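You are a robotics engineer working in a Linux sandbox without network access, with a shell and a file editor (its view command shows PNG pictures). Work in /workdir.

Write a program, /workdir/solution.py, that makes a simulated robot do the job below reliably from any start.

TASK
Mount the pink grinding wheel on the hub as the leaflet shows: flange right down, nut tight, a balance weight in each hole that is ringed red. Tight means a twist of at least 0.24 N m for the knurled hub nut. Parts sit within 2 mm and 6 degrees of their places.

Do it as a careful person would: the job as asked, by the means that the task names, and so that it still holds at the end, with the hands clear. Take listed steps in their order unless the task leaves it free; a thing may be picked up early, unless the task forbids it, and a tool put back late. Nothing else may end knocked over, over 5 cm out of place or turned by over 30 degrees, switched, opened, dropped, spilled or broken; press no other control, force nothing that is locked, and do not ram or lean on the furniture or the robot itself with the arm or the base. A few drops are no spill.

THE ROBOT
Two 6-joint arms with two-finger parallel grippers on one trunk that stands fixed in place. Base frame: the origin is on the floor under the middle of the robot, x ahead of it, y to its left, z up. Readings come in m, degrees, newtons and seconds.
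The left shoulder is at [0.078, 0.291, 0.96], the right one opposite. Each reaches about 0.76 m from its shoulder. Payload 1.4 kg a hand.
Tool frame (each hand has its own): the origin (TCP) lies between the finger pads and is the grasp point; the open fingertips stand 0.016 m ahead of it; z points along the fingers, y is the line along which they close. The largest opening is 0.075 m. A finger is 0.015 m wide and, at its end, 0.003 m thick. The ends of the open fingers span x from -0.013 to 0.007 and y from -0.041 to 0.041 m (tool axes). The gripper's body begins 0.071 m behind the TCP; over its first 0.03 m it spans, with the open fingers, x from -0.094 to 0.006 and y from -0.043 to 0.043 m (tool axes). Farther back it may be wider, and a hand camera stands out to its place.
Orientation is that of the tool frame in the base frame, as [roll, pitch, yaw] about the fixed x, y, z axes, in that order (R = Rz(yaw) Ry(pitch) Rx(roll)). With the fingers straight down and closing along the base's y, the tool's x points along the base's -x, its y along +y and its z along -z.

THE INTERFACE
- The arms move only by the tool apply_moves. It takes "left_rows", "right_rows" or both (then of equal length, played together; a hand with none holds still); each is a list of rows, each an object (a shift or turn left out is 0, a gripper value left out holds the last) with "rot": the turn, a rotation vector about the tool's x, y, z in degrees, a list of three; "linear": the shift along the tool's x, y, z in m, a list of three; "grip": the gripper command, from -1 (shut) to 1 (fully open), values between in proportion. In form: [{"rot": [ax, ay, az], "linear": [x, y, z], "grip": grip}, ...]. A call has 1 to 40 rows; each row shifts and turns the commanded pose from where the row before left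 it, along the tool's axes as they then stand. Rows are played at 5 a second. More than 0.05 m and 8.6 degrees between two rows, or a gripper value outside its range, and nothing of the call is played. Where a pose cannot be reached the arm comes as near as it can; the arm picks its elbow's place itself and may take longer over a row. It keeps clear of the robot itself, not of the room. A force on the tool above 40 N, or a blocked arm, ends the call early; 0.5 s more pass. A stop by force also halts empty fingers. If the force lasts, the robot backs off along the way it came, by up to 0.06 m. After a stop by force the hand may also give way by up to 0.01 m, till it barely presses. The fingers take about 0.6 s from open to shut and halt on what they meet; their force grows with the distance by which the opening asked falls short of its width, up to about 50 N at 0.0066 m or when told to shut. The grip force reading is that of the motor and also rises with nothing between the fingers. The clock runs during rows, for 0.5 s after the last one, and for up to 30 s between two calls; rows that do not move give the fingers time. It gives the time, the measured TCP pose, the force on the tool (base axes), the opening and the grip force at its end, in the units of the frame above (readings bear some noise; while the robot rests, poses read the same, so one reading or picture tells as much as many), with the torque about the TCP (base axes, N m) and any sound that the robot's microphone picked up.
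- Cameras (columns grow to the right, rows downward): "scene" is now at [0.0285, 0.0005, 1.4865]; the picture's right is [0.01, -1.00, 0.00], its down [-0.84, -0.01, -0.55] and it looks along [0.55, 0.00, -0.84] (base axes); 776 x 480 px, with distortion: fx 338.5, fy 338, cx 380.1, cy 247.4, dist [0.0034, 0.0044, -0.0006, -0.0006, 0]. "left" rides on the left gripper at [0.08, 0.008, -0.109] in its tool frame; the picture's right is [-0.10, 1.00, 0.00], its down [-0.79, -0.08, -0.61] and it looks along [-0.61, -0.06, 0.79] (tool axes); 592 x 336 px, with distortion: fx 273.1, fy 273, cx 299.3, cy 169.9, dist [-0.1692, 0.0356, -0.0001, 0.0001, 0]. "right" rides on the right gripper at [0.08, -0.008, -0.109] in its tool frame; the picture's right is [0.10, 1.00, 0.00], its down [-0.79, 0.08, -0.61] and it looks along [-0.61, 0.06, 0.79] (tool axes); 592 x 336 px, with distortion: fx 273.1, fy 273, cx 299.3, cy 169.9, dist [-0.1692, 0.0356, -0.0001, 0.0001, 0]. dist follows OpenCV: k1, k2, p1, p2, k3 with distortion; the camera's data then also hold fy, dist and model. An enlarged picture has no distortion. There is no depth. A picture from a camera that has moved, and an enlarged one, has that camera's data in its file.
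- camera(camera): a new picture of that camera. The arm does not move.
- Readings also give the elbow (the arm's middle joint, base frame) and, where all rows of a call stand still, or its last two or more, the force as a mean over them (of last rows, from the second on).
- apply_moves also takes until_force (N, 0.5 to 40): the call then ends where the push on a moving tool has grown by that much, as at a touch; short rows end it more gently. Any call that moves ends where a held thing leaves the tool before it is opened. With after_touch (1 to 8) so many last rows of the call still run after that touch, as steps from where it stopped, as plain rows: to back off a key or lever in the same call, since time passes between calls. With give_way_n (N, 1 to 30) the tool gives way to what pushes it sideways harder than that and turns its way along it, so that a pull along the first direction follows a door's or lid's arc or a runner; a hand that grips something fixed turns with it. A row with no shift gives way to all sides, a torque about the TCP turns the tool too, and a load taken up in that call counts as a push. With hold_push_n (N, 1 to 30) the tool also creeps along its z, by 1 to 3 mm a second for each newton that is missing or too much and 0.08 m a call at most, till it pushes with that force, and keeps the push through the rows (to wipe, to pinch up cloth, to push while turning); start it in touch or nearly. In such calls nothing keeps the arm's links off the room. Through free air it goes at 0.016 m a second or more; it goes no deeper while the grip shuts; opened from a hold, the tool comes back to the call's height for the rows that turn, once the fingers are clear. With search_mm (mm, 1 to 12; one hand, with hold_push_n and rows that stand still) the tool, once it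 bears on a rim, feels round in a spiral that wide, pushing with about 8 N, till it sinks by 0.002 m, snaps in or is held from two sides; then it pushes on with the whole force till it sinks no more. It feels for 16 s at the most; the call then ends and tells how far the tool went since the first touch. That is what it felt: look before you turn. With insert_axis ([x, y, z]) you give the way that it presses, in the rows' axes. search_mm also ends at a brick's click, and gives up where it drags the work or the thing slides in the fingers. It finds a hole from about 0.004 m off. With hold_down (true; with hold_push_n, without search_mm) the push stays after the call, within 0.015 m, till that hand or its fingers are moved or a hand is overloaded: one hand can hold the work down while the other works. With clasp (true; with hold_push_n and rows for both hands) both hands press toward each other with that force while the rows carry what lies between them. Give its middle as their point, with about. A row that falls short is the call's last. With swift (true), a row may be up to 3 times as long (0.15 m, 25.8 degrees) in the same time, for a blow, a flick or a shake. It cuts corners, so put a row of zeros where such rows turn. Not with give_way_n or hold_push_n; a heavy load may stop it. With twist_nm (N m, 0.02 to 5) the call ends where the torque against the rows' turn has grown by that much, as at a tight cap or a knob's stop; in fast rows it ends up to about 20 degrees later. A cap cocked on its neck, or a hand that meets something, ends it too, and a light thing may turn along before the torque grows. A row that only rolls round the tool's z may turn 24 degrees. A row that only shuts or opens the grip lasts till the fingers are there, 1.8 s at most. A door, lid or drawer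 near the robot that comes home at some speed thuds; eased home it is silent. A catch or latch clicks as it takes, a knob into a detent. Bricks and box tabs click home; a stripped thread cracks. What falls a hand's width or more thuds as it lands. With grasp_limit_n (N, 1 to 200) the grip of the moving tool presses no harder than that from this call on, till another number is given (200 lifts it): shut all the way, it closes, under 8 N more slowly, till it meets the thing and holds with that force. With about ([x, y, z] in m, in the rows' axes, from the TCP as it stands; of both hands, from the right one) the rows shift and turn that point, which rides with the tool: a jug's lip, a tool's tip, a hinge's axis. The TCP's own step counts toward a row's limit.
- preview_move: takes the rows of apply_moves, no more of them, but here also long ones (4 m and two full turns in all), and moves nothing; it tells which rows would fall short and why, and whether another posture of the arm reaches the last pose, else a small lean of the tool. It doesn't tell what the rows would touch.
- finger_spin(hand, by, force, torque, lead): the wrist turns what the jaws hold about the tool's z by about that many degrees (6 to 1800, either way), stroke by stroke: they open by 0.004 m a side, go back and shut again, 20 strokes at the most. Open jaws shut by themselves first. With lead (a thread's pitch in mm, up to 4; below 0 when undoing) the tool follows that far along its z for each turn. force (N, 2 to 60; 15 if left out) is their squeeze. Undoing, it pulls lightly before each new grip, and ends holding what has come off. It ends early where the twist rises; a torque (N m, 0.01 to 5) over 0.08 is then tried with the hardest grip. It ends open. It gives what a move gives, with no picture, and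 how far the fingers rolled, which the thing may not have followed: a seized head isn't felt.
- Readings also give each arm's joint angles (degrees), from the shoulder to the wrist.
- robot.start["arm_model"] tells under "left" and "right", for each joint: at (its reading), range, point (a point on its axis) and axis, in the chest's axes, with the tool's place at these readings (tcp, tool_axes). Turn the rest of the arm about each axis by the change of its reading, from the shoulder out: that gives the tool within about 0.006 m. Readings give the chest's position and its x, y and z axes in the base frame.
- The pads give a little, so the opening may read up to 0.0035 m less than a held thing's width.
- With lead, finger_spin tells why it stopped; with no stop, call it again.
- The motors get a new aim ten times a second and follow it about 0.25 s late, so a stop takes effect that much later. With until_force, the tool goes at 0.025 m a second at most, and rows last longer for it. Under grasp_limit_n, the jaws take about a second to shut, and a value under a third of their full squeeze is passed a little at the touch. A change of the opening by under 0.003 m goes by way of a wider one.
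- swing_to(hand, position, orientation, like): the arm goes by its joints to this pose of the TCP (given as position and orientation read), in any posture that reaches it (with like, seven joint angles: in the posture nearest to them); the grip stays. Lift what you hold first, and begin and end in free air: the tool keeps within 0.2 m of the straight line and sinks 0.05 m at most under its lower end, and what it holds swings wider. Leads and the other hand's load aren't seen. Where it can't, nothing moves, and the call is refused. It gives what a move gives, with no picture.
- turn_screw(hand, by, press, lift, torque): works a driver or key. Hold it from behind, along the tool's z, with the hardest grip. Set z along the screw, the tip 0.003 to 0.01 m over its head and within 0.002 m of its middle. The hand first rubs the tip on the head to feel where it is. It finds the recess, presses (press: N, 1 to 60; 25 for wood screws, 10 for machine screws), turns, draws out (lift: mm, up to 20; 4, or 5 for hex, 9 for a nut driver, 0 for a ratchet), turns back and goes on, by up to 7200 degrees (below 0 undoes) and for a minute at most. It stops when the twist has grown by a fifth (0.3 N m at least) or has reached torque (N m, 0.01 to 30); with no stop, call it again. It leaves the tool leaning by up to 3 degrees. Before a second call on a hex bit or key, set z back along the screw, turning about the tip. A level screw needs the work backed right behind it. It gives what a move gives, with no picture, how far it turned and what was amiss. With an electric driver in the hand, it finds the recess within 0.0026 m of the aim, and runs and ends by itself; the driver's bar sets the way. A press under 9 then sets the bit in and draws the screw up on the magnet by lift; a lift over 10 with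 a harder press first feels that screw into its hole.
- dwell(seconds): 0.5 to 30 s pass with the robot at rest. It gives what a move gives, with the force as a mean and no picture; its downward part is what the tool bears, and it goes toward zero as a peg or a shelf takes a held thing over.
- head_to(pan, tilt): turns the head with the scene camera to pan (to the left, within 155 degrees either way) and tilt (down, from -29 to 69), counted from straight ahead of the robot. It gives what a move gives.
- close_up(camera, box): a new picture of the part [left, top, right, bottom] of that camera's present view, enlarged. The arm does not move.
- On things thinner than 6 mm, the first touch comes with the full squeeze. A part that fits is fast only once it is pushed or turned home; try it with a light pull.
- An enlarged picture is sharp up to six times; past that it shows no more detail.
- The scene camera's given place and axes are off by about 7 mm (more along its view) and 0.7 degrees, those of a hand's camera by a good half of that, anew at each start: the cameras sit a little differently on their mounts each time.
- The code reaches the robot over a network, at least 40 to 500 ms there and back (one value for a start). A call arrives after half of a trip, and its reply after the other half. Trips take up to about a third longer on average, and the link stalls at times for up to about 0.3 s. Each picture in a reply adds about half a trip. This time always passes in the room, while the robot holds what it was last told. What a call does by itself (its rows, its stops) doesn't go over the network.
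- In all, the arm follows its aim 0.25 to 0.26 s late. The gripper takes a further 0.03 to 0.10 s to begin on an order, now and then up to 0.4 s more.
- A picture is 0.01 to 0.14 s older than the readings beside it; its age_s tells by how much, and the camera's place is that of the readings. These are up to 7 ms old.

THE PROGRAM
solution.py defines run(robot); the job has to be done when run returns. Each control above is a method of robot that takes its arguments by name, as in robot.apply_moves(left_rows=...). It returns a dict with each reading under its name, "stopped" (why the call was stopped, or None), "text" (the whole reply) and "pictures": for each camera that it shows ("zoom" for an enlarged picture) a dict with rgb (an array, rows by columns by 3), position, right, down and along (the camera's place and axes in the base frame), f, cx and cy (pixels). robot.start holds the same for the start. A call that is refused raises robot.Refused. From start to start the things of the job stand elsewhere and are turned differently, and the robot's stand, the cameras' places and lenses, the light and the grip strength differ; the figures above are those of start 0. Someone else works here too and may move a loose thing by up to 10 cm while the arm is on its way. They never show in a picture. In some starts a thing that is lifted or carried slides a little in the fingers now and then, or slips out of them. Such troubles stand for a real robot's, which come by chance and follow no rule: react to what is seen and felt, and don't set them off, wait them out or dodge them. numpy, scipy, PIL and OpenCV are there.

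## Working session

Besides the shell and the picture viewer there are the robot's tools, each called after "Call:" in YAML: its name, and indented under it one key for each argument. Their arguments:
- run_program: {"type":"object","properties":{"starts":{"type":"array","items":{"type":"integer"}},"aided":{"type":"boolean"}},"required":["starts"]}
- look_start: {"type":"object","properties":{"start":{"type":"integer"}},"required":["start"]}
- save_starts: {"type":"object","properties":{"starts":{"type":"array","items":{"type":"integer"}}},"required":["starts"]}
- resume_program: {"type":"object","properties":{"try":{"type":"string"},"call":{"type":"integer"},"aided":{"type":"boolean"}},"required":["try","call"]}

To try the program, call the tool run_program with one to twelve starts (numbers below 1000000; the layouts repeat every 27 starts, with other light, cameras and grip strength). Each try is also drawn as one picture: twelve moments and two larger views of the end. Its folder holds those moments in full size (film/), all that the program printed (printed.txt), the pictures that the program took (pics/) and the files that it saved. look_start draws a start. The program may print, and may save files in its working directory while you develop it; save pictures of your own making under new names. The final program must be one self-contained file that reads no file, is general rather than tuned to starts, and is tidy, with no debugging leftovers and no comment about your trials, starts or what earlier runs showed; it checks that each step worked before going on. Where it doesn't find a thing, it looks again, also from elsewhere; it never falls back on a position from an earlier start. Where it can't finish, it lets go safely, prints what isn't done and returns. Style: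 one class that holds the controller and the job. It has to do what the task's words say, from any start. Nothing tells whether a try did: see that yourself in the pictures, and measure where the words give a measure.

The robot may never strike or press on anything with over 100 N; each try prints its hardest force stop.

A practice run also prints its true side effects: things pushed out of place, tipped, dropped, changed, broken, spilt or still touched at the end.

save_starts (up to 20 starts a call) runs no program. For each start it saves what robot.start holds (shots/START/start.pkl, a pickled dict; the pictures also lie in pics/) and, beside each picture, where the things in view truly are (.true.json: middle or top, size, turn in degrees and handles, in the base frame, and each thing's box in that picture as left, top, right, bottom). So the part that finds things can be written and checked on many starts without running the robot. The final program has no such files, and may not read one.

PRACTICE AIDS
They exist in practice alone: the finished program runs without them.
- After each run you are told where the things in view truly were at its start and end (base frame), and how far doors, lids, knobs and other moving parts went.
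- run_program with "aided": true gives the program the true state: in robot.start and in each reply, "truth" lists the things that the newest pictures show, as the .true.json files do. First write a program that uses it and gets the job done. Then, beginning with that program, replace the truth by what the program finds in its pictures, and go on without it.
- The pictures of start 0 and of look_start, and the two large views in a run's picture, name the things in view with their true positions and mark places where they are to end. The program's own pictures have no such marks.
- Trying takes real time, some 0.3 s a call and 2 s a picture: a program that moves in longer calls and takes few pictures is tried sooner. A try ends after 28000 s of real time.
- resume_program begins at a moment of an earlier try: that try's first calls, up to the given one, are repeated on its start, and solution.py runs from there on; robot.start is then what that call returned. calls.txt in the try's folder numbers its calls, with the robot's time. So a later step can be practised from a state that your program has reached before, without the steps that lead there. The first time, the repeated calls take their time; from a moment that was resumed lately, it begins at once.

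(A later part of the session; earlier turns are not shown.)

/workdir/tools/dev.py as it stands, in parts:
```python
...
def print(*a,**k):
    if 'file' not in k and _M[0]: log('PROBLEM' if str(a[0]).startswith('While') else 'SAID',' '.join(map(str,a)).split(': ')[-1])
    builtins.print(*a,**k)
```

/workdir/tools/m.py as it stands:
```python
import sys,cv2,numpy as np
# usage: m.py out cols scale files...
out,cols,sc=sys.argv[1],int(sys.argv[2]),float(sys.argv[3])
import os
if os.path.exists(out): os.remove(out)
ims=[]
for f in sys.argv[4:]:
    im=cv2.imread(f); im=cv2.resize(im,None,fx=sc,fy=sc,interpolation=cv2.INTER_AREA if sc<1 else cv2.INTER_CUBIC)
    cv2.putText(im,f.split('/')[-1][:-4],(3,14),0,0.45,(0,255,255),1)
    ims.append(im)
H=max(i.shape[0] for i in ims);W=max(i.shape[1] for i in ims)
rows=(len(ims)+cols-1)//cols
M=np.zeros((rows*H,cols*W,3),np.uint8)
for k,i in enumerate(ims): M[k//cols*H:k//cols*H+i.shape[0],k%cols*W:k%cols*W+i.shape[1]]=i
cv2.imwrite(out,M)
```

```bash
cd /workdir && cat src/a_geom.py src/b_vision.py src/c_arm.py
```

```text
"""Mounts the grinding wheel, flange, nut and balance weights on the hub.

Parts are located by fitting their outlines to enlarged pictures. The scene camera
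gives the common frame; each look with a hand camera tells how far that arm truly is
from its readings. Lengths are in metres, except in the shape tables (millimetres).
"""
from contextlib import suppress
from types import SimpleNamespace

import cv2
import numpy as np
from numpy.linalg import inv, norm
from scipy.optimize import least_squares
from scipy.spatial import ConvexHull
from scipy.spatial.transform import Rotation


# ---------------------------------------------------------------- frames

def shift(x=0.0, y=0.0, z=0.0):
    pose = np.eye(4)
    pose[:3, 3] = x, y, z
    return pose


def turn(axis, degrees):
    """Turn about 'x', 'y' or 'z'; an array of angles gives an array of poses."""
    angle = np.radians(degrees)
    i, j = {'x': (1, 2), 'y': (2, 0), 'z': (0, 1)}[axis]
    pose = np.tile(np.eye(4), np.shape(angle) + (1, 1))
    pose[..., i, i] = pose[..., j, j] = np.cos(angle)
    pose[..., j, i], pose[..., i, j] = np.sin(angle), -np.sin(angle)
    return pose


def carry(pose, points):
    """Points given in a frame, as seen from that frame's parent."""
    if pose.ndim > 2:
        return points @ np.swapaxes(pose[..., :3, :3], -1, -2) + pose[..., None, :3, 3]
    return np.asarray(points) @ pose[:3, :3].T + pose[:3, 3]


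def gap(start, end):
    """Shift and rotation vector (parent axes) that take one pose to another."""
    rotation = Rotation.from_matrix(end[:3, :3] @ start[:3, :3].T)
    return np.r_[end[:3, 3] - start[:3, 3], rotation.as_rotvec()]


def moved(pose, step):
    """The pose after a shift and a turn about its own origin, as given by gap."""
    result = shift(*(pose[:3, 3] + step[:3]))
    result[:3, :3] = Rotation.from_rotvec(step[3:]).as_matrix() @ pose[:3, :3]
    return result


def tilt(pose):
    return np.degrees(np.arccos(np.clip(pose[2, 2], -1, 1)))


def heading(pose):
    return np.degrees(np.arctan2(pose[1, 0] - pose[0, 1], pose[0, 0] + pose[1, 1]))


def upright(pose):
    return shift(*pose[:3, 3]) @ turn('z', heading(pose))


def belief(millimetres, degrees, axes=np.eye(4)):
    """Information matrix of a pose known to these spreads along the given axes."""
    spread = np.r_[np.ones(3) * millimetres / 1000, np.radians(np.ones(3) * degrees)]
    basis = np.kron(np.eye(2), axes[:3, :3])
    return basis @ np.diag(spread ** -2.0) @ basis.T


# ---------------------------------------------------------------- shapes
# solids: (bore radius, [(radius, z), ...]) bodies of revolution
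# rings:  (radius, z, x, y) circular edges
# sides:  (radius, z from, z to) cylinder walls, seen as two straight edges
# lines:  straight edges through the listed corners
# mark:   (x, z, degrees between the places where it may be) the red mark that shows the flat

def shape(solids=(), rings=(), sides=(), lines=(), mark=None):
    return dict(solids=list(solids), rings=[(*ring, 0, 0)[:4] for ring in rings],
                sides=list(sides), lines=list(lines), mark=mark)


def stacked(lower, upper, height):
    return shape(
        lower['solids'] + [(bore, [(r, z + height) for r, z in profile])
                           for bore, profile in upper['solids']],
        lower['rings'] + [(r, z + height, x, y) for r, z, x, y in upper['rings']],
        lower['sides'] + [(r, a + height, b + height) for r, a, b in upper['sides']])


FLANGE_HOLES = [(30.5 * np.cos(a), 30.5 * np.sin(a)) for a in np.radians(range(0, 360, 45))]
SHAPES = dict(
    hub=shape(
        [(0, [(52, 0), (52, 10.5), (50.5, 12), (18, 12.01), (18, 53.99), (38, 54), (38, 62),
              (15.7, 62.01), (15.7, 75.2), (13.7, 77), (9.5, 77.01), (9.5, 99), (8, 99.01),
              (8, 116.3), (7, 117.3)])],
        [(52, 0), (52, 10.5), (18, 12.1), (38, 53.9), (38, 62), (15.7, 62.1), (15.7, 75.2),
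         (7, 117.3), (4, 12.4, 40, 0)],
        [(52, 0, 10), (18, 12, 54), (38, 54, 62), (15.7, 62, 75), (8, 100, 116)],
        mark=(42, 12.4, 2)),
    wheel=shape(
        [(17, [(62.5, -8), (62.5, 8)])],
        [(r, side * z) for r, z in ((62.5, 8.01), (40.1, 8.05), (17.1, 8.05)) for side in (-1, 1)],
        [(62.5, -8, 8)]),
    flange=shape(
        [(10.3, [(38, 0.6), (38, 9.4), (37.4, 10), (16.5, 10.01), (16.5, 21.4), (15.9, 22)])],
        [(38, 0.6), (38, 9.45), (16.5, 10.4), (15.9, 22.05)]
        + [(3.4, 10.1, x, y) for x, y in FLANGE_HOLES],
        [(38, 0.6, 9.4), (16.5, 10.4, 21.4)],
        mark=(13, 22, 45)),
    nut=shape(
        [(8.4, [(11.6, 0), (11.6, 4.99), (14.9, 5), (15.7, 5.7), (15.7, 15.1), (14.9, 16)])],
        [(8.56, -0.05), (11.7, 0.5), (15.8, 5.7), (15.8, 15.1), (15, 16.05), (8.56, 16.05)],
        [(15.9, 5.7, 15.1)]),
    weight=shape(
        [(0, [(2.45, 0), (2.45, 6.99), (5.5, 7), (6, 7.65), (6, 21.9), (5, 22.9)])],
        [(2.5, 0.55), (6, 7.65), (6, 21.9), (5, 22.93)],
        [(2.5, 0.5, 7), (6, 7.6, 22)]),
)
FINGER_SLANT = [(-9.4, 14), (-17.8, 5), (-24.5, -5), (-34, -20), (-44.3, -35)]    # x, z
FINGER_BACK = [(3.2, 14), (5.1, 4), (6.6, -6), (13.7, -25), (24.2, -50)]    # thickness, z
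FINGER_END = 16.5


def finger_shape(opening):
    lines, half = [], opening * 500
    for side in (-1, 1):
        lines += [[(x, side * half, z) for x, z in FINGER_SLANT],
                  [(4, side * (half + t), z) for t, z in FINGER_BACK],
                  [(4, side * (half + t), FINGER_END) for t in (0.3, 1.1, 2)]]
    return shape(lines=lines)


# ---------------------------------------------------------------- pictures
# A view is a picture's dict with 'pose' (right, down, along, position) added.

RED, BLUE, YELLOW, WOOD = (1, -2, 1), (-1, 0, 1), (-1, 3, -2), (-1, 3.5, -2)    # see tint


def as_view(picture, frame=np.eye(4)):
    pose = np.eye(4)
    pose[:3] = np.transpose([picture[key] for key in ('right', 'down', 'along', 'position')])
    return dict(picture, pose=inv(frame) @ pose)


def project(view, points):
    local = (points - view['pose'][:3, 3]) @ view['pose'][:3, :3]
    flat = local[..., :2] / np.maximum(local[..., 2:], 0.01)
    k1, k2 = view.get('dist', (0, 0))[:2]
    r2 = (flat ** 2).sum(-1, keepdims=True)
    return flat * (1 + k1 * r2 + k2 * r2 ** 2) * view['f'] + (view['cx'], view['cy'])


def on_level(view, pixels, height):
    """Where the rays through pixels of an undistorted view meet a level plane."""
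    flat = (np.asarray(pixels, float) - (view['cx'], view['cy'])) / view['f']
    rays = np.concatenate([flat, np.ones_like(flat[..., :1])], -1) @ view['pose'][:3, :3].T
    return view['pose'][:3, 3] + rays * (height - view['pose'][2, 3]) / rays[..., 2:]


def sample(image, pixels):
    grid = pixels.reshape(len(pixels), -1, 2).astype(np.float32)
    values = cv2.remap(image, grid[..., 0], grid[..., 1], cv2.INTER_LINEAR,
                       borderMode=cv2.BORDER_REPLICATE)
    return values.reshape(pixels.shape[:-1] + image.shape[2:])


def visible(view, points, bodies):
    """Which points neither the fingers nor any (shape, pose) of bodies hide."""
    rays = view['pose'][:3, 3] - points
    rays /= norm(rays, axis=1, keepdims=True)
    probes = points[:, None] + rays[:, None] * np.geomspace(0.0005, 0.13, 44)[:, None]
    hidden = np.zeros(len(points), bool)
    for body, pose in bodies:
        local = carry(inv(pose), probes) * 1000
        radius = np.hypot(local[..., 0], local[..., 1])
        for bore, profile in body['solids']:
            outer, heights = np.transpose(profile)
            inside = radius < np.interp(local[..., 2], heights, outer, 0, 0) - 0.03
            hidden |= (inside & (radius >= bore)).any(1)
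    if 'fingers' in view:
        hidden |= sample(view['fingers'], project(view, points)) > 0
    return ~hidden


def outline(view, body, pose, others=()):
    """Points on a shape's visible edges, their pixels and the edges' normals there."""
    eye = carry(inv(pose), view['pose'][:3, 3]) * 1000
    density = view['f'] / norm(eye) / 5
    points, tangents, lines = [], [], list(body['lines'])
    for r, z, x, y in body['rings']:
        a = np.linspace(0, 2 * np.pi, int(np.clip(2 * np.pi * r * density, 10, 140)), False)
        points.append(np.c_[x + r * np.cos(a), y + r * np.sin(a), z + 0 * a])
        tangents.append(np.c_[-np.sin(a), np.cos(a), 0 * a])
    for r, low, high in body['sides']:
        for side in (-1, 1):
            a = np.arctan2(eye[1], eye[0]) + side * np.arccos(r / max(r, norm(eye[:2])))
            lines.append([(r * np.cos(a), r * np.sin(a), z) for z in (low, high)])
    for corners in map(np.array, lines):
        for a, b in zip(corners, corners[1:]):
            count = int(np.clip(norm(b - a) * density, 2, 30))
            points.append(np.linspace(a, b, count + 2)[1:-1])
            tangents.append(np.tile((b - a) / norm(b - a), (count, 1)))
    points = carry(pose, np.vstack(points) / 1000)
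    shown = visible(view, points, [(body, pose), *others])
    points, tangents = points[shown], np.vstack(tangents)[shown] @ pose[:3, :3].T
    pixels = project(view, points)
    normals = (project(view, points + 1e-5 * tangents) - pixels)[:, ::-1] * (1, -1)
    return points, pixels, normals / (norm(normals, axis=1, keepdims=True) + 1e-12)


def toned(rgb):
    return cv2.GaussianBlur(16 * np.sqrt(rgb.astype(np.float32) + 8), (0, 0), 0.7)


def edge_offsets(view, pixels, normals, reach):
    """Distance along each normal to the likeliest edge, and that edge's weight."""
    if 'toned' not in view:
        view['toned'] = toned(view['rgb'])
    steps = np.arange(-reach - 1, reach + 1.1, 0.5)
    across = pixels[:, None] + normals[:, None] * steps[:, None]
    along = (normals[:, ::-1] * (1, -1))[:, None]
    colour = sum(sample(view['toned'], across + along * d) for d in (-2, 0, 2)) / 3
    slope = norm(colour[:, 2:] - colour[:, :-2], axis=2)
    before, here, after, steps = slope[:, :-2], slope[:, 1:-1], slope[:, 2:], steps[2:-2]
    peaks = (here > before) & (here >= after) & (here > 2.5)
    best = (peaks * np.sqrt(here) * np.exp(-(steps / reach) ** 2)).argmax(1)
    at = np.arange(len(pixels)), best
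    fine = 0.25 * (before - after)[at] / np.minimum((before + after - 2 * here)[at], -1e-6)
    return np.where(peaks[at], steps[best] + fine, 0), peaks[at] * np.minimum(here[at] / 10, 1)


def edge_equations(view, body, pose, others, reach):
    points, pixels, normals = outline(view, body, pose, others)
    height, width = view['rgb'].shape[:2]
    inside = ((pixels > 2) & (pixels < (width - 3, height - 3))).all(1)
    points, pixels, normals = points[inside], pixels[inside], normals[inside]
    if not len(points):
        return np.zeros((0, 6)), np.zeros(0), np.zeros(0)
    pull = np.stack([((project(view, points + step) - pixels) * normals).sum(1) * 1e6
                     for step in np.eye(3) * 1e-6], 1)
    return (np.c_[pull, np.cross(points - pose[:3, 3], pull)],
            *edge_offsets(view, pixels, normals, reach))


def refine(views, body, pose, expected, prior, others=(), reaches=(9, 7, 5, 4, 3, 2.5, 2.5)):
    """Fits a shape to the edges near it: pose, share of matched edge, information."""
    for reach in reaches:
        parts = [edge_equations(view, body, pose, others, reach) for view in views]
        rows, offsets, weights = map(np.concatenate, zip(*parts))
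        step = np.zeros(6)
        for spread in reach * np.array([0.5, 0.5, 0.25, 0.25, 0.25]):
            trust = weights / (1 + ((offsets - rows @ step) / spread) ** 2) ** 2 / spread
            information = rows.T @ (rows * trust[:, None])
            step = np.linalg.solve(information + prior,
                                   rows.T @ (trust * offsets) + prior @ gap(pose, expected))
        pose = moved(pose, step)
    matched = np.sqrt(weights) @ (np.abs(offsets - rows @ step) < 0.9)
    return pose, matched / (len(weights) + 10), information


def edge_maps(view):
    """At half size, how clearly an edge faces each of twelve directions."""
    if 'edges' not in view:
        image = toned(cv2.resize(view['rgb'], None, fx=0.5, fy=0.5, interpolation=cv2.INTER_AREA))
        dx, dy = cv2.Sobel(image, -1, 1, 0) / 8, cv2.Sobel(image, -1, 0, 1) / 8
        power = (dx ** 2 + dy ** 2).sum(2) + 1e-6
        shares = [((dx * np.cos(a) + dy * np.sin(a)) ** 2).sum(2) / power
                  for a in np.arange(12, dtype=np.float32) * np.float32(np.pi / 12)]
        view['edges'] = [cv2.GaussianBlur(share ** 4 * power / (power + 12), (0, 0), 1)
                         for share in shares]
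    return view['edges']


def slide(view, body, pose, span, others=()):
    """Best matches of a shape shifted across and along the view by up to span."""
    eye, axes = view['pose'][:3, 3], view['pose'][:3, :3]
    depth = (pose[:3, 3] - eye) @ axes[:, 2]
    half = int(np.clip(span * view['f'] / depth / 2, 2, 110))
    maps = [np.pad(edges, half, constant_values=0.15) for edges in edge_maps(view)]
    size, found = np.array(view['edges'][0].shape[::-1]), []
    count = min(int(span / depth / 0.03), 4)
    for scale in 1 + 0.03 * np.arange(-count, count + 1):
        trial = shift(*(pose[:3, 3] - eye) * (scale - 1)) @ pose
        points, pixels, normals = outline(view, body, trial, others)
        cells = np.round(pixels / 2 - 0.25).astype(int)
        inside = ((cells >= 0) & (cells < size)).all(1)
        if inside.sum() < 8:
            continue
        bins = np.round(np.arctan2(normals[:, 1], normals[:, 0]) / np.pi * 12).astype(int) % 12
        score = sum(maps[k][v:v + 2 * half + 1, u:u + 2 * half + 1]
                    for (u, v), k in zip(cells[inside], bins[inside])) / inside.sum()
        v, u = np.unravel_index(score.argmax(), score.shape)
        metres = 2 * (points[inside].mean(0) - eye) @ axes[:, 2] / view['f']
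        found.append((score.max(), shift(*axes[:, :2] @ (u - half, v - half) * metres) @ trial))
    return found


def locate(views, body, guesses, span, prior, others=()):
    """Searches around each guess, then refines the best matches; as refine."""
    found = [(score, pose, guess) for guess in guesses
             for score, pose in slide(views[0], body, guess, span, others)]
    found = sorted(found, key=lambda match: -match[0])[:3] or [(0, guesses[0], guesses[0])]
    return max((refine(views, body, pose, guess, prior, others) for _, pose, guess in found),
               key=lambda fit: fit[1])


def tint(view, mix, blur=1.0):
    """A mix of the logarithms of red, green and blue, counted from the picture's median."""
    smooth = cv2.GaussianBlur(view['rgb'].astype(np.float32), (0, 0), blur)
    values = np.log(smooth + 10) @ np.float32(mix)
    return values - np.median(values)


def patch(view, pixels):
    """Mask of the convex patch around pixels."""
    mask = np.zeros(view['rgb'].shape[:2], np.uint8)
    cv2.fillConvexPoly(mask, cv2.convexHull(np.int32(pixels)), 1)
    return cv2.dilate(mask, np.ones((7, 7), np.uint8)) > 0


def spots(values, size, count):
    """Pixels of the strongest blobs of about that radius."""
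    blob, around = [cv2.GaussianBlur(values, (0, 0), size * share) for share in (0.5, 1.5)]
    score = blob - around
    for _ in range(count):
        _, strength, _, pixel = cv2.minMaxLoc(score)
        if strength > 0.04:
            yield pixel
        cv2.circle(score, pixel, int(2 * size), 0, -1)


def regions(mask, least):
    """Outlines of a mask's regions that are wider than least (holes filled), largest first."""
    def outlines(image):
        return cv2.findContours(image, cv2.RETR_EXTERNAL, cv2.CHAIN_APPROX_NONE)[0]

    filled = cv2.fillPoly(np.uint8(mask), outlines(np.uint8(mask)), 1)
    wide = cv2.morphologyEx(filled, cv2.MORPH_OPEN, np.ones((least, least)))
    return [line[:, 0] for line in sorted(outlines(wide), key=cv2.contourArea, reverse=True)]


def redness(view, pose, points):
    """Mean redness over each group of points, given in millimetres in a part's frame."""
    return sample(tint(view, RED), project(view, carry(pose, np.array(points) / 1000))).mean(-1)


def face_mark(view, body, pose, degrees=None):
    """The pose turned about its axis so that the shape's red mark lies on the one seen."""
    x, z, pitch = body['mark']
    spins = turn('z', np.arange(0, 360, degrees or pitch))
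    marks = carry(spins, [(x + d, 0, z) for d in (-1, 0, 1)])
    return pose @ spins[redness(view, pose, marks).argmax()]

# ---------------------------------------------------------------- arm geometry
# Joints, in degrees: swing, shoulder, elbow, wrist pitch, wrist yaw, roll.

LOWEST = np.array([-140, -88, 30, -88, -88, -118])
HIGHEST = np.array([140, 118, 175, 88, 88, 118])
SHOULDER, UPPER_ARM, FOREARM, CRANK, WRIST = 0.02, 0.264, 0.245, 0.06, 0.074
HAND = shift(0.044, 0, 0.1663)
FOREARM_POINTS = np.linspace((0, 0, 0), (0, 0, -0.12), 4)    # within 4.5 cm of these
RAISE = np.array([0, -5, 1, 0, 0, 0])    # lifts the hand by about 4 cm
PEDESTAL = (-4.85, 0, 5, 0.86)    # the robot's own base plate, as a post: x, y, radius, top
BACKLASH = np.array([0.17, 0, 0, 0, 0.1, 0.07])    # the motors' play to either side
SOFTNESS = np.array([0.72, 0.72, 0.72, 5.7, 5.7, 5.7])    # degrees for a newton metre
ROUGHNESS = np.array([0.05, 0.13, 0.16, 0.04, 0.04, 0.5])    # scatter of the smallest steps


def forearm_end(arm, joints):
    return (shift(*arm.base) @ turn('z', joints[..., 0]) @ shift(SHOULDER)
            @ turn('y', joints[..., 1]) @ shift(z=UPPER_ARM)
            @ turn('y', joints[..., 2]) @ shift(-CRANK, 0, FOREARM))


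def forward(arm, joints):
    return (forearm_end(arm, joints) @ turn('y', joints[..., 3]) @ shift(z=WRIST)
            @ turn('x', joints[..., 4]) @ turn('z', joints[..., 5]) @ HAND)


def inverse(arm, pose):
    """Joint angles for tool poses; not a number where a pose is too far away."""
    x, y, z = np.moveaxis((pose @ inv(HAND))[..., :3, 3] - arm.base, -1, 0)
    swing = np.arctan2(y, x)
    local = turn('z', -np.degrees(swing)) @ pose
    pitch = (np.arctan2(local[..., 0, 2], local[..., 2, 2]) + 0.5) % (2 * np.pi) - 0.5
    out, up = np.hypot(x, y) - SHOULDER - WRIST * np.sin(pitch), z - WRIST * np.cos(pitch)
    link = np.hypot(FOREARM, CRANK)
    with np.errstate(invalid='ignore'):
        bend = np.arccos((out ** 2 + up ** 2 - UPPER_ARM ** 2 - link ** 2) / (2 * UPPER_ARM * link))
    shoulder = np.arctan2(out, up) - np.arctan2(np.sin(bend), UPPER_ARM / link + np.cos(bend))
    elbow = bend + np.arctan2(CRANK, FOREARM)
    return np.degrees(np.stack([swing, shoulder, elbow, pitch - shoulder - elbow,
                                -np.arcsin(np.clip(local[..., 1, 2], -1, 1)),
                                np.arctan2(local[..., 1, 0], local[..., 1, 1])], -1))


def margin(joints):
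    """Degrees to the nearest joint limit."""
    return np.nan_to_num(np.minimum(joints - LOWEST, HIGHEST - joints).min(-1), nan=-90)


def pedestal_gap(arm, joints):
    """How far the forearm's end is from where the robot's guard for its own base stops it."""
    beyond = forearm_end(arm, joints)[..., [0, 2], 3] - (0.15, 0.845)
    return norm(np.maximum(beyond, 0), axis=-1) - 0.06


def jacobian(arm, joints, point=np.eye(4)):
    """How a frame riding on the tool shifts and turns for a degree of each joint."""
    poses = forward(arm, joints + np.vstack([np.zeros(6), np.eye(6) * 0.01])) @ point
    return np.transpose([gap(poses[0], pose) * 100 for pose in poses[1:]])


def leaning(azimuth, lean):
    """Tool pointing down, its fingertips swung by lean towards azimuth."""
    return turn('z', azimuth) @ turn('y', 180 - lean)


def finger_sections(opening):
    """Corners of cuts across both fingers, from tip to root, in the tool frame."""
    return np.array([[[(x, side * (opening * 500 + t), z) for x in (slant, 5) for t in (0, thick)]
                      for z, slant, thick in ((16.5, -8, 3), (4, -18, 5), (-6, -25, 6.6),
                                              (-25, -37, 14), (-50, -54, 25), (-71, -70, 25))]
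                     for side in (-1, 1)]) / 1000


def hand_pieces(opening):
    """Convex pieces of the fingers, then the gripper's body, the wrist and the camera."""
    boxes = [((-94, -44, 6), (-45, 0, 45), (-71, -105)),
             ((-80, -44, -8), (-38, 38), (-135, -170, -205))]
    camera = [(x, y, z) for x, z in ((103, -124), (90, -104), (45, -115), (45, -135), (85, -138))
              for y in (-21, 21)]
    return ([np.vstack(cuts) for finger in finger_sections(opening)
             for cuts in zip(finger, finger[1:])]
            + [np.stack(np.meshgrid(*box), -1).reshape(-1, 3) / 1000 for box in boxes]
            + [np.array(camera) / 1000])


def hand_points(opening):
    """Points on the hand and on the line of sight from its camera to the fingertips."""
    sight = np.linspace((0.008, 0, 0), (0.06, 0, -0.08), 9)
    return np.unique(np.vstack([*hand_pieces(opening), sight]), axis=0)


def hand_distance(points, opening):
    """Roughly how far points, given in the tool frame, lie outside the hand."""
    faces = [np.unique(ConvexHull(piece).equations.round(5), axis=0)
             for piece in hand_pieces(opening)]
    return np.min([(points @ face[:, :3].T + face[:, 3]).max(-1) for face in faces], 0)


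def part_points(body):
    """Points on the outside of a shape."""
    return np.array([(r * np.cos(a), r * np.sin(a), z) for _, profile in body['solids']
                     for r, z in profile for a in np.radians(range(0, 360, 30))]) / 1000


def posts_of(body, pose):
    """Upright posts (x, y, radius, top) that cover a shape."""
    if abs(pose[2, 2]) > 0.95:
        return [(*pose[:2, 3], r / 1000, pose[2, 3] + pose[2, 2] * z / 1000)
                for r, z in dict(body['solids'][0][1]).items()]
    return [(x, y, 0.004, z) for x, y, z in carry(pose, part_points(body)) if z >= pose[2, 3]]


def clearance(points, posts, slack=0):
    """Least distance from each set of points to the posts; below zero inside one."""
    least = np.full(points.shape[:-2], 0.05)
    low, high = points.reshape(-1, 3).min(0) - 0.1, points.reshape(-1, 3).max(0) + 0.1
    xs, ys, zs = np.moveaxis(points, -1, 0).astype(np.float32, order='C')
    for x, y, radius, top in np.float32(posts):
        if low[0] - radius < x < high[0] + radius and low[2] < top:
            aside = np.sqrt((xs - x) ** 2 + (ys - y) ** 2) - radius
            least = np.minimum(least, (np.maximum(aside, zs - top) - np.float32(slack)).min(-1))
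    return least
```

```bash
cd /workdir && awk -F'[][ ]' '$2>=221 && $2<=290' runs/070_start115/log.txt | cut -c1-210
```

```text
[221 t317.0]   fit weight q 0.78 d [ 0.5 -0.6 -0.7 -0.8 -0.1 -0.2] at [ 460.2 -238.4  733. ] tilt 0.8
[221 t317.0] PLAN nut 4.2 left lean 20 [-24.  37. 108.  12.   8.  10.] [-29.  44.  70.  42.   5.   5.] [500.96  41.59 833.59]
[221 t317.0] PICK ['left', 'nut', 'nut', 0.015]
[222 t321.2]   grip (0.075,) 0.0749 0.0
[223 t326.6]     follow l 2 [-23.  29. 107.  21.   8.  11.] err [ 0.09  0.6  -0.82 -0.13  0.01 -0.03] bias [ 0.2 -0.2 -0.4  0.1  0.1  0. ] lag [0.4 1.6 1.  1.7 1.2 1. ]
[224 t326.6]   fit nut q 0.77 d [-1.5  0.9  1.3  0.5 -1.   0. ] at [436.7 114.5 733.4] tilt 0.4
[225 t328.3]   grip (0.048,) 0.0479 0.1
[226 t330.4]     follow l 1 [-23.  30. 110.  18.   8.  11.] err [-0.16 -0.17 -0.37  0.39 -0.02  0.04] bias [ 0.2 -0.2 -0.3 -0.   0.1  0. ] lag [0.4 1.6 1.  1.7 1.2 1. ]
[227 t330.4]   fit nut q 0.70 d [-0.9 -1.1 -0.2  0.5 -0.9  0. ] at [437.2 112.5 731.9] tilt 0.4
[227 t330.4]   settle 1 calls, left [-1.7  0.4 -2.6  0.   0.2  0.2]
[228 t333.2]     follow l 1 [-23.  35. 109.  14.   8.  10.] err [ 0.48 -0.96 -0.2   1.26  0.39  0.28] bias [ 0.1 -0.  -0.3 -0.2  0.1 -0. ] lag [0.4 1.7 1.  1.8 1.2 1. ]
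[229 t333.2]   fit nut q 0.76 d [ 0.   0.3 -0.9  0.4 -0.9  0. ] at [438.2 113.9 731.2] tilt 0.6
[230 t335.5]     follow l 1 [-23.  35. 109.  14.   9.  10.] err [ 0.35 -1.19  0.04  1.15  0.32 -0.06] bias [ 0.1  0.  -0.3 -0.2  0.  -0. ] lag [0.4 1.8 1.  1.9 1.2 1. ]
[231 t335.5]   fit nut q 0.75 d [-0.1  0.2 -0.3  0.4 -0.9  0. ] at [438.  113.8 731.8] tilt 0.6
[232 t337.9]     follow l 1 [-23.  36. 109.  14.  10.  10.] err [ 0.28 -1.1  -0.03  1.17  0.48  0.07] bias [ 0.1  0.1 -0.3 -0.3 -0.1 -0. ] lag [0.4 1.9 1.  1.9 1.1 1. ]
[233 t337.9]   fit nut q 0.75 d [ 0.   0.1  0.   0.5 -0.9  0. ] at [438.2 113.7 732.1] tilt 0.5
[234 t340.5]     tap [-0.09  1.13  0.   -1.14  0.    0.  ] got [-0.31  0.03 -0.1   0.28 -0.07 -0.1 ]
[235 t340.5]   fit nut q 0.74 d [-0.6 -1.8  0.8  0.5 -0.9  0. ] at [437.5 111.8 732.9] tilt 0.4
[236 t342.9]     follow l 1 [-23.  36. 109.  14.  10.  10.] err [ 0.31 -0.87 -0.01  1.1   0.07  0.12] bias [ 0.1  0.2 -0.3 -0.4 -0.1 -0. ] lag [0.4 1.9 1.  2.  1.1 1. ]
[237 t342.9]   fit nut q 0.73 d [ 1.   1.8 -0.9  0.5 -0.9  0. ] at [439.1 115.4 731.2] tilt 0.4
[238 t345.3]     follow l 1 [-23.  36. 109.  14.  10.  10.] err [ 0.08 -1.08  0.11  1.2   0.11 -0.05] bias [ 0.1  0.2 -0.3 -0.5 -0.1 -0. ] lag [0.4 2.  1.  2.  1.1 1. ]
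[239 t345.3]   fit nut q 0.72 d [-0.3  0.4  0.1  0.4 -0.8  0. ] at [437.8 114.  732.2] tilt 0.5
[240 t347.6]     follow l 1 [-23.  36. 109.  14.  10.  10.] err [-0.05 -1.02  0.01  1.21 -0.05  0.04] bias [ 0.1  0.3 -0.3 -0.5 -0.1 -0. ] lag [0.4 2.  1.  2.1 1.1 1. ]
[241 t347.6]   fit nut q 0.73 d [-0.1 -0.1  0.   0.6 -0.9  0. ] at [438.1 113.5 732.1] tilt 0.4
[242 t349.8]     follow l 1 [-23.  36. 109.  14.  10.  11.] err [ 0.22 -0.98  0.01  1.21  0.21  0.09] bias [ 0.1  0.4 -0.3 -0.6 -0.1 -0. ] lag [0.4 2.  1.  2.1 1.1 1. ]
[243 t349.8]   fit nut q 0.74 d [ 0.4  1.  -0.1  0.5 -0.9  0. ] at [438.5 114.6 732. ] tilt 0.4
[244 t352.4]     tap [-0.11  0.99  0.   -1.18  0.    0.64] got [-0.07  0.07 -0.09  0.14  0.19  0.76]
[245 t352.4]   fit nut q 0.74 d [-0.5 -1.   0.6  0.5 -0.8  0. ] at [437.7 112.6 732.7] tilt 0.5
[246 t354.9]     tap [-0.12  0.87  0.   -1.12  0.    0.  ] got [ 0.01  0.13 -0.02  0.06  0.25  0.16]
[247 t354.9]   fit nut q 0.75 d [-0.  -0.4  0.   0.4 -0.9  0. ] at [438.1 113.1 732.2] tilt 0.5
[248 t357.3]     follow l 1 [-23.  36. 108.  14.  11.  11.] err [ 0.83 -0.6  -0.03  1.11  1.65 -0.24] bias [ 0.   0.4 -0.3 -0.6 -0.3 -0. ] lag [0.5 2.1 1.  2.1 1.3 1. ]
[249 t357.3]   fit nut q 0.73 d [ 0.1  0.2 -0.5  0.7 -0.9  0. ] at [438.3 113.8 731.7] tilt 0.3
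[250 t359.9]     tap [-0.08  0.76  0.   -1.19  0.    0.  ] got [ 0.07 -0.03 -0.05  0.16  0.4   0.13]
[251 t359.9]   fit nut q 0.73 d [-0.3 -0.6  0.4  0.5 -0.9  0. ] at [437.9 113.  732.6] tilt 0.5
[252 t362.3]     follow l 1 [-23.  36. 108.  14.  11.  11.] err [-0.09 -0.65 -0.    1.15  0.02  0.07] bias [ 0.   0.4 -0.3 -0.7 -0.3 -0. ] lag [0.5 2.1 1.  2.2 1.3 1. ]
[253 t362.3]   fit nut q 0.70 d [-0.2 -0.6 -0.6  0.5 -1.   0. ] at [438.  113.  731.5] tilt 0.5
[254 t364.7]     follow l 1 [-23.  36. 108.  14.  11.  11.] err [-0.1  -0.68 -0.09  1.34 -0.07 -0.15] bias [ 0.   0.5 -0.3 -0.8 -0.3 -0. ] lag [0.5 2.1 1.  2.2 1.3 1. ]
[255 t364.7]   fit nut q 0.74 d [-0.3 -0.4 -0.2  0.6 -0.8  0. ] at [437.8 113.2 732. ] tilt 0.4
[256 t367.0]     follow l 1 [-23.  36. 108.  14.  11.  11.] err [ 0.22 -0.75 -0.06  1.31  0.15  0.14] bias [ 0.   0.5 -0.3 -0.8 -0.3 -0. ] lag [0.5 2.1 1.  2.2 1.3 1. ]
[257 t367.0]   fit nut q 0.73 d [ 0.6  1.1  0.2  0.5 -0.8  0. ] at [438.7 114.6 732.3] tilt 0.5
[258 t369.4]     follow l 1 [-23.  36. 108.  14.  11.  11.] err [-0.14 -0.74  0.03  1.18 -0.05 -0.13] bias [ 0.   0.5 -0.3 -0.9 -0.3 -0. ] lag [0.5 2.1 1.  2.3 1.3 1. ]
[259 t369.4]   fit nut q 0.73 d [-0.4 -0.8 -0.1  0.5 -0.9  0. ] at [437.7 112.8 732. ] tilt 0.5
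[260 t371.7]     follow l 1 [-23.  36. 108.  14.  11.  11.] err [ 0.17 -0.75  0.01  1.23  0.02  0.08] bias [ 0.   0.6 -0.3 -0.9 -0.3 -0. ] lag [0.5 2.2 1.  2.3 1.3 1. ]
[261 t371.7]   fit nut q 0.73 d [ 0.5  1.2  0.   0.5 -0.9  0. ] at [438.7 114.8 732.2] tilt 0.4
[262 t374.1]     follow l 1 [-23.  36. 108.  14.  11.  11.] err [ 0.05 -0.74 -0.01  1.28  0.15  0.12] bias [ 0.   0.6 -0.3 -1.  -0.3 -0. ] lag [0.5 2.2 1.  2.3 1.3 1. ]
[263 t374.1]   fit nut q 0.74 d [-0.1  0.   0.1  0.5 -1.   0. ] at [438.1 113.6 732.2] tilt 0.4
[264 t376.5]     follow l 1 [-23.  36. 108.  14.  11.  11.] err [-0.08 -0.71 -0.    1.23  0.09 -0.06] bias [ 0.   0.6 -0.3 -1.1 -0.3 -0. ] lag [0.5 2.2 1.  2.4 1.3 1. ]
[265 t376.5]   fit nut q 0.74 d [-0.4 -0.8 -0.1  0.5 -0.9  0. ] at [437.7 112.8 732. ] tilt 0.5
[266 t378.8]     follow l 1 [-22.  36. 108.  14.  12.  12.] err [ 0.45 -0.64  0.02  1.13  0.53  0.09] bias [ 0.   0.7 -0.3 -1.1 -0.3 -0. ] lag [0.5 2.2 1.  2.4 1.3 1. ]
[267 t378.8]   fit nut q 0.74 d [ 1.   2.  -0.1  0.5 -1.   0. ] at [439.1 115.5 732. ] tilt 0.5
[268 t381.4]     tap [ 0.    0.66  0.   -1.2  -0.06  0.  ] got [ 0.32  0.22 -0.09  0.15  0.94 -0.04]
[268 t381.4]   settle 40 calls, left [ 3.5 -0.9 -2.9  3.5 -2.8  0.7]
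[269 t383.3]   grip (0,) 0.0311 53.9
[270 t386.0]     follow l 2 [-22.  30. 105.  24.  13.  12.] err [-0.08  0.47 -0.01 -0.6   0.19  0.16] bias [ 0.   0.5 -0.3 -0.9 -0.3 -0. ] lag [0.5 2.3 1.  2.5 1.3 1. ]
[270 t386.0] PLACE ['left']
[271 t390.6]     follow l 2 [-29.  44.  56.  57.   5.   5.] err [ 0.32  1.25  0.24 -0.46  0.1   0.16] bias [-0.1  0.2 -0.3 -0.8 -0.3 -0.1] lag [0.5 2.2 1.  2.5 1.3 1. ]
[272 t392.9]     follow l 1 [-29.  43.  62.  49.   5.   5.] err [-0.21  0.37 -0.37 -1.43 -0.44 -0.24] bias [-0.   0.1 -0.2 -0.5 -0.2 -0. ] lag [0.5 2.3 1.1 2.4 1.2 1. ]
[273 t392.9]   fit x q 0.82 d [-0.4 -1.7  0.7  0.  -0.1 -1.2] at [501.   38.4 734.3] tilt 0.9
[274 t392.9]   fit nut q 0.81 d [ 4.2 -1.9 -2.5  3.8 -3.6  0.2] at [512.4  37.1 872.4] tilt 5.9
[275 t392.9]   fit x q 0.81 d [ 0.3  0.  -0.4  0.1 -0.  -0.1] at [501.7  40.1 733.2] tilt 0.8
[276 t392.9]   fit nut q 0.73 d [-0.2  0.2  0.2 -0.  -0.1  0. ] at [512.2  37.3 872.5] tilt 5.9
[276 t392.9]   SIGHT from seat [11.3 -4.3 39. ] axis [-4.9 -3.6] yaw -178.3
[277 t397.3]     follow l 1 [-27.  45.  63.  51.  10.   6.] err [ 0.25  0.6   0.41 -0.11 -0.47 -0.16] bias [-0.1 -0.1 -0.2 -0.4  0.   0. ] lag [0.4 2.2 1.1 2.4 1.3 1.1]
[278 t397.3]   fit x q 0.78 d [ 1.2  2.9 -0.6  0.   0.1  0.2] at [502.6  43.  733. ] tilt 0.8
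[279 t397.3]   fit nut q 0.74 d [ 0.1 -0.2 -0.1 -0.1  0.   0. ] at [499.5  41.9 848.9] tilt 1.2
[279 t397.3]   SIGHT from seat [-1.5  0.3 15.3] axis [ 1.2 -1.6] yaw -179.2
[280 t400.4]     tap [ 0.   -0.68  0.   -0.21 -0.1   0.  ] got [-0.21 -1.45  0.03 -1.43 -0.29 -0.05]
[281 t400.4]   fit x q 0.77 d [-1.  -1.  -1.6  0.3  0.1 -0.2] at [500.4  39.1 732. ] tilt 0.6
[282 t400.4]   fit nut q 0.73 d [-0.  -0.   0.  -0.   0.1 -0. ] at [507.9  38.5 863.1] tilt 1.8
[282 t400.4]   SIGHT from seat [ 7.  -3.  29.6] axis [-1.5 -0.4] yaw -179.1
[283 t400.4] TEXT apply_moves ['stopped in row 4 (left hand): the force on the tool passed its limit at 40 N (the readings are from after the stop); the commanded pose is now the measured one']
[283 t402.6]   STOPPED at [-27.5  46.3  61.5  50.3   9.7   5.6] F [5.4, -2.6, 3.0] rows 7 [[51.7, 62.5, 49.0], [43.6, 62.5, 49.0], [43.6, 62.5, 49.0]]
[284 t403.6]   RESYNC at [-27.4  46.2  61.6  50.3   9.6   5.6] cmd [-27.7  46.   61.2  49.7   9.8   5.6] F [-1.6, 1.2, -1.2]
[284 t403.6]     tap [0.   0.88 0.   1.19 0.17 0.  ] got [-0.14  2.28 -1.3   0.71 -0.01 -0.12]
[285 t403.6]   fit x q 0.81 d [-0.  -1.2  0.3  0.1 -0.  -0.2] at [501.4  38.9 733.9] tilt 0.8
[286 t403.6]   fit nut q 0.75 d [-0.7  0.2  0.7  0.4  3.  -0.1] at [506.3  39.1 849.9] tilt 3.0
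[286 t403.6]   SIGHT from seat [ 5.3 -2.4 16.3] axis [ 3.2 -1.5] yaw -179.3
[287 t406.6]     follow l 1 [-27.  43.  66.  46.  10.   6.] err [ 0.01 -0.26  0.41 -1.76  0.16  0.02] bias [-0.1 -0.  -0.3 -0.2  0.   0. ] lag [0.4 2.2 1.  2.3 1.3 1. ]
[288 t406.6]   fit x q 0.81 d [-0.5 -0.7 -0.3 -0.1  0.1 -0.2] at [501.   39.4 733.3] tilt 1.0
[289 t406.6]   fit nut q 0.75 d [ 0.1 -0.1 -0.1 -0.1  0.   0. ] at [507.8  39.  856.2] tilt 0.5
[289 t406.6]   SIGHT from seat [ 6.9 -2.6 22.6] axis [ 0.5 -0.5] yaw -180.0
[290 t409.5]     follow l 1 [-27.  42.  68.  46.  10.   6.] err [ 0.03 -0.21  0.28  0.2  -0.1   0.1 ] bias [-0.1  0.  -0.4 -0.2  0.   0. ] lag [0.4 2.2 1.  2.3 1.3 1. ]
```

```bash
cd /workdir && awk -F'[][ ]' '$2>=147 && $2<=196' runs/070_start118/log.txt | grep -v ' fit ' | cut -c1-210; ls runs/070_start115 | grep -E 'fit02[2-6]' | head -30
```

```text
[147 t173.0] PLAN flange 11.2 right lean 5 [  21.   67.   51.   62.    7. -105.] [ 25.  55.  55.  68.  -3. 110.] [511.62 -47.43 802.75]
[147 t173.0] PICK ['right', 'flange', 'flange', 0.015]
[148 t177.2]   grip (0.075,) 0.0749 0.1
[149 t183.7]     follow r 1 [  22.   62.   46.   70.    6. -104.] err [ 0.48 -0.56  0.79 -1.19 -0.24  0.38] bias [-0.3 -0.1 -0.6  0.3  0.  -0.1] lag [0.2 1.6 1.6 1.4 0.9 1.1]
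[151 t185.2]   grip (0.05,) 0.0499 0.0
[152 t187.3]     follow r 1 [  22.   62.   51.   66.    7. -105.] err [ 0.16 -0.09 -0.17  0.44  0.03 -0.06] bias [-0.3 -0.1 -0.6  0.2  0.  -0.1] lag [0.2 1.6 1.6 1.4 0.9 1.1]
[153 t187.3]   settle 1 calls, left [ 0.9 -0.9 -1.2  0.1 -0.2 -0.2]
[154 t190.0]     follow r 1 [  21.   64.   53.   63.    6. -106.] err [-0.05 -0.65 -0.86  2.23 -0.41 -0.63] bias [-0.2  0.  -0.5  0.1  0.   0. ] lag [0.2 1.7 1.7 1.5 0.9 1.1]
[156 t192.0]     follow r 1 [  21.   65.   53.   63.    6. -106.] err [ 0.1  -1.04 -0.16  1.34  0.14  0.02] bias [-0.2  0.1 -0.5 -0.   0.   0. ] lag [0.2 1.8 1.7 1.6 0.9 1.1]
[158 t194.1]     follow r 1 [  21.   65.   53.   63.    6. -106.] err [-0.09 -1.1  -0.16  1.36 -0.09 -0.04] bias [-0.2  0.2 -0.5 -0.1  0.   0. ] lag [0.2 1.8 1.7 1.6 0.9 1.1]
[160 t196.4]     tap [ 0.    1.17  0.   -1.2   0.15  0.  ] got [ 0.11 -0.19  0.14 -1.49  0.03 -0.01]
[162 t198.6]     tap [0.   1.17 0.   0.35 0.06 0.  ] got [-0.05  0.19 -0.09  0.03 -0.12  0.03]
[164 t201.1]     tap [0.   1.03 0.   0.33 0.   0.  ] got [ 0.07  0.78 -1.45  0.8  -0.04  0.04]
[166 t203.4]     tap [0.   0.97 0.   0.69 0.   0.  ] got [-0.35  0.5  -0.82  0.37 -0.25 -0.1 ]
[168 t205.6]     tap [ 0.    0.82  0.    1.08 -0.05  0.  ] got [ 0.12 -0.11  0.1   0.1  -0.29  0.07]
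[170 t207.8]     tap [0.   0.88 0.   0.89 0.14 0.  ] got [-0.19  0.15 -0.16  0.04 -0.03  0.02]
[172 t209.9]     tap [0.   0.82 0.   0.98 0.08 0.  ] got [ 0.02 -0.02  0.26 -0.36 -0.42  0.01]
[174 t212.1]     tap [ 0.    0.64  0.    1.18 -0.03  0.  ] got [-0.2   0.25 -0.67  0.79 -0.18  0.04]
[176 t214.3]     tap [0.   0.74 0.   0.85 0.08 0.  ] got [ 0.09  0.78 -1.83  1.98  0.54 -0.08]
[178 t216.5]     follow r 1 [  21.   68.   47.   65.    5. -104.] err [-0.1  -0.15 -1.02  0.54  0.07 -0.25] bias [-0.2  0.2 -0.5 -0.1  0.   0.1] lag [0.2 1.8 1.7 1.6 0.9 1.1]
[180 t218.3]     follow r 1 [  21.   68.   47.   65.    4. -105.] err [-0.19  0.05 -1.22  0.44 -0.4  -0.04] bias [-0.2  0.2 -0.4 -0.1  0.1  0.1] lag [0.2 1.8 1.8 1.6 0.8 1.1]
[182 t219.9]     tap [0.09 0.   0.79 0.   0.   0.  ] got [-0.15 -0.11  0.16 -0.15  0.06  0.05]
[184 t222.2]     tap [ 0.    0.49  0.    0.56 -0.21  0.  ] got [-0.11  0.15  0.02 -0.2  -0.41 -0.07]
[186 t224.3]     tap [ 0.    0.32  0.    0.75 -0.25  0.  ] got [-0.04  0.24 -0.67  0.75 -0.43  0.08]
[188 t226.5]     tap [0.   0.37 0.   0.5  0.   0.  ] got [-0.05  0.35 -0.6   0.23 -0.31  0.03]
[190 t228.7]     tap [0.   0.29 0.   0.78 0.   0.  ] got [-0.3   0.28 -0.23  0.02 -0.29 -0.11]
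[192 t230.9]     tap [0.09 0.   0.   1.07 0.   0.  ] got [ 0.08  0.06 -0.26  0.32 -0.02  0.06]
[194 t232.4]     tap [ 0.    0.    0.    0.97 -0.21  0.  ] got [ 0.12 -0.02 -0.06  0.4  -0.03  0.01]
[194 t232.4]   settle 40 calls, left [-2.6 -1.4 -2.1 -3.2 -3.   1.6]
[195 t233.6]   grip (0,) 0.0322 60.1
[196 t236.6]     follow r 2 [  20.   67.   37.   76.    3. -104.] err [-0.16  0.41 -1.46  0.29  0.08 -0.13] bias [-0.2  0.1 -0.1 -0.2  0.1  0.1] lag [0.2 1.9 1.6 1.6 0.8 1.1]
[196 t236.6] PLACE ['right']
fit0220_weight.jpg
fit0221_weight.jpg
fit0224_nut.jpg
fit0227_nut.jpg
fit0229_nut.jpg
fit0231_nut.jpg
fit0233_nut.jpg
fit0235_nut.jpg
fit0237_nut.jpg
fit0239_nut.jpg
fit0241_nut.jpg
fit0243_nut.jpg
fit0245_nut.jpg
fit0247_nut.jpg
fit0249_nut.jpg
fit0251_nut.jpg
fit0253_nut.jpg
fit0255_nut.jpg
fit0257_nut.jpg
fit0259_nut.jpg
fit0261_nut.jpg
fit0263_nut.jpg
fit0265_nut.jpg
fit0267_nut.jpg
```

```bash
cd /workdir && R=runs/070_start115; S=runs/070_start118; python3 tools/m.py /tmp/a.jpg 2 0.5 $R/fit0227_nut.jpg $R/fit0231_nut.jpg $R/fit0267_nut.jpg $(ls $S/fit0155* $S/fit0159* $S/fit0193*); ls $R/film $R/pics | head -30; python3 - <<'E'
import json
for l in open('runs/070_start115/plays.jsonl'):
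    d=json.loads(l)
    if 222<=d['n']<=270: print(d['n'],d['who'],d['F'],d['M'])
E
```

```text
runs/070_start115/film:
00_0s.png
01_45s.png
02_93s.png
03_157s.png
04_236s.png
05_355s.png
06_513s.png
07_631s.png
08_782s.png
09_963s.png
10_1179s.png
11_1310s.png

runs/070_start115/pics:
000_left.json
000_left.png
000_right.json
000_right.png
000_scene.json
000_scene.png
007_scene.json
007_scene.png
008_zoom.json
008_zoom.png
009_zoom.json
009_zoom.png
010_zoom.json
010_zoom.png
011_zoom.json
223 follow [0.1, 0.3, -1.0] [-0.02, 0.02, 0.04]
226 follow [-0.9, -0.7, -0.5] [0.01, 0.05, 0.01]
228 follow [-3.6, 2.4, 4.4] [-0.44, -0.34, -0.09]
230 follow [-4.9, 3.2, 5.0] [-0.34, -0.27, -0.07]
232 follow [-4.9, 1.9, 5.3] [-0.35, -0.31, -0.04]
234 tap [-1.2, 1.4, 3.2] [-0.17, -0.19, -0.03]
236 follow [-4.0, 1.5, 5.2] [-0.35, -0.37, -0.05]
238 follow [-4.3, 1.5, 5.4] [-0.34, -0.42, -0.07]
240 follow [-6.8, 2.5, 5.3] [-0.37, -0.39, -0.06]
242 follow [-5.1, 2.9, 6.0] [-0.36, -0.4, -0.04]
244 tap [-6.0, 1.6, 1.7] [-0.09, -0.29, -0.07]
246 tap [-2.1, 1.1, 3.1] [-0.25, -0.34, -0.04]
248 follow [-4.5, 4.0, 5.1] [-0.63, -0.41, -0.09]
250 tap [-3.4, 2.9, 2.4] [-0.27, -0.34, -0.05]
252 follow [-4.4, 2.9, 6.5] [-0.47, -0.41, -0.07]
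254 follow [-5.7, 3.4, 7.4] [-0.44, -0.44, -0.07]
256 follow [-5.9, 3.3, 6.2] [-0.42, -0.46, -0.04]
258 follow [-5.0, 3.8, 6.2] [-0.38, -0.43, -0.09]
260 follow [-4.3, 3.1, 7.4] [-0.45, -0.46, -0.06]
262 follow [-5.4, 2.6, 6.5] [-0.42, -0.45, -0.03]
264 follow [-6.2, 3.7, 6.6] [-0.41, -0.46, -0.07]
266 follow [-5.2, 4.2, 7.7] [-0.48, -0.46, -0.08]
268 tap [-1.3, 1.7, 4.7] [-0.34, -0.42, -0.09]
270 follow [-1.6, 0.9, -1.0] [-0.02, 0.04, -0.02]
```

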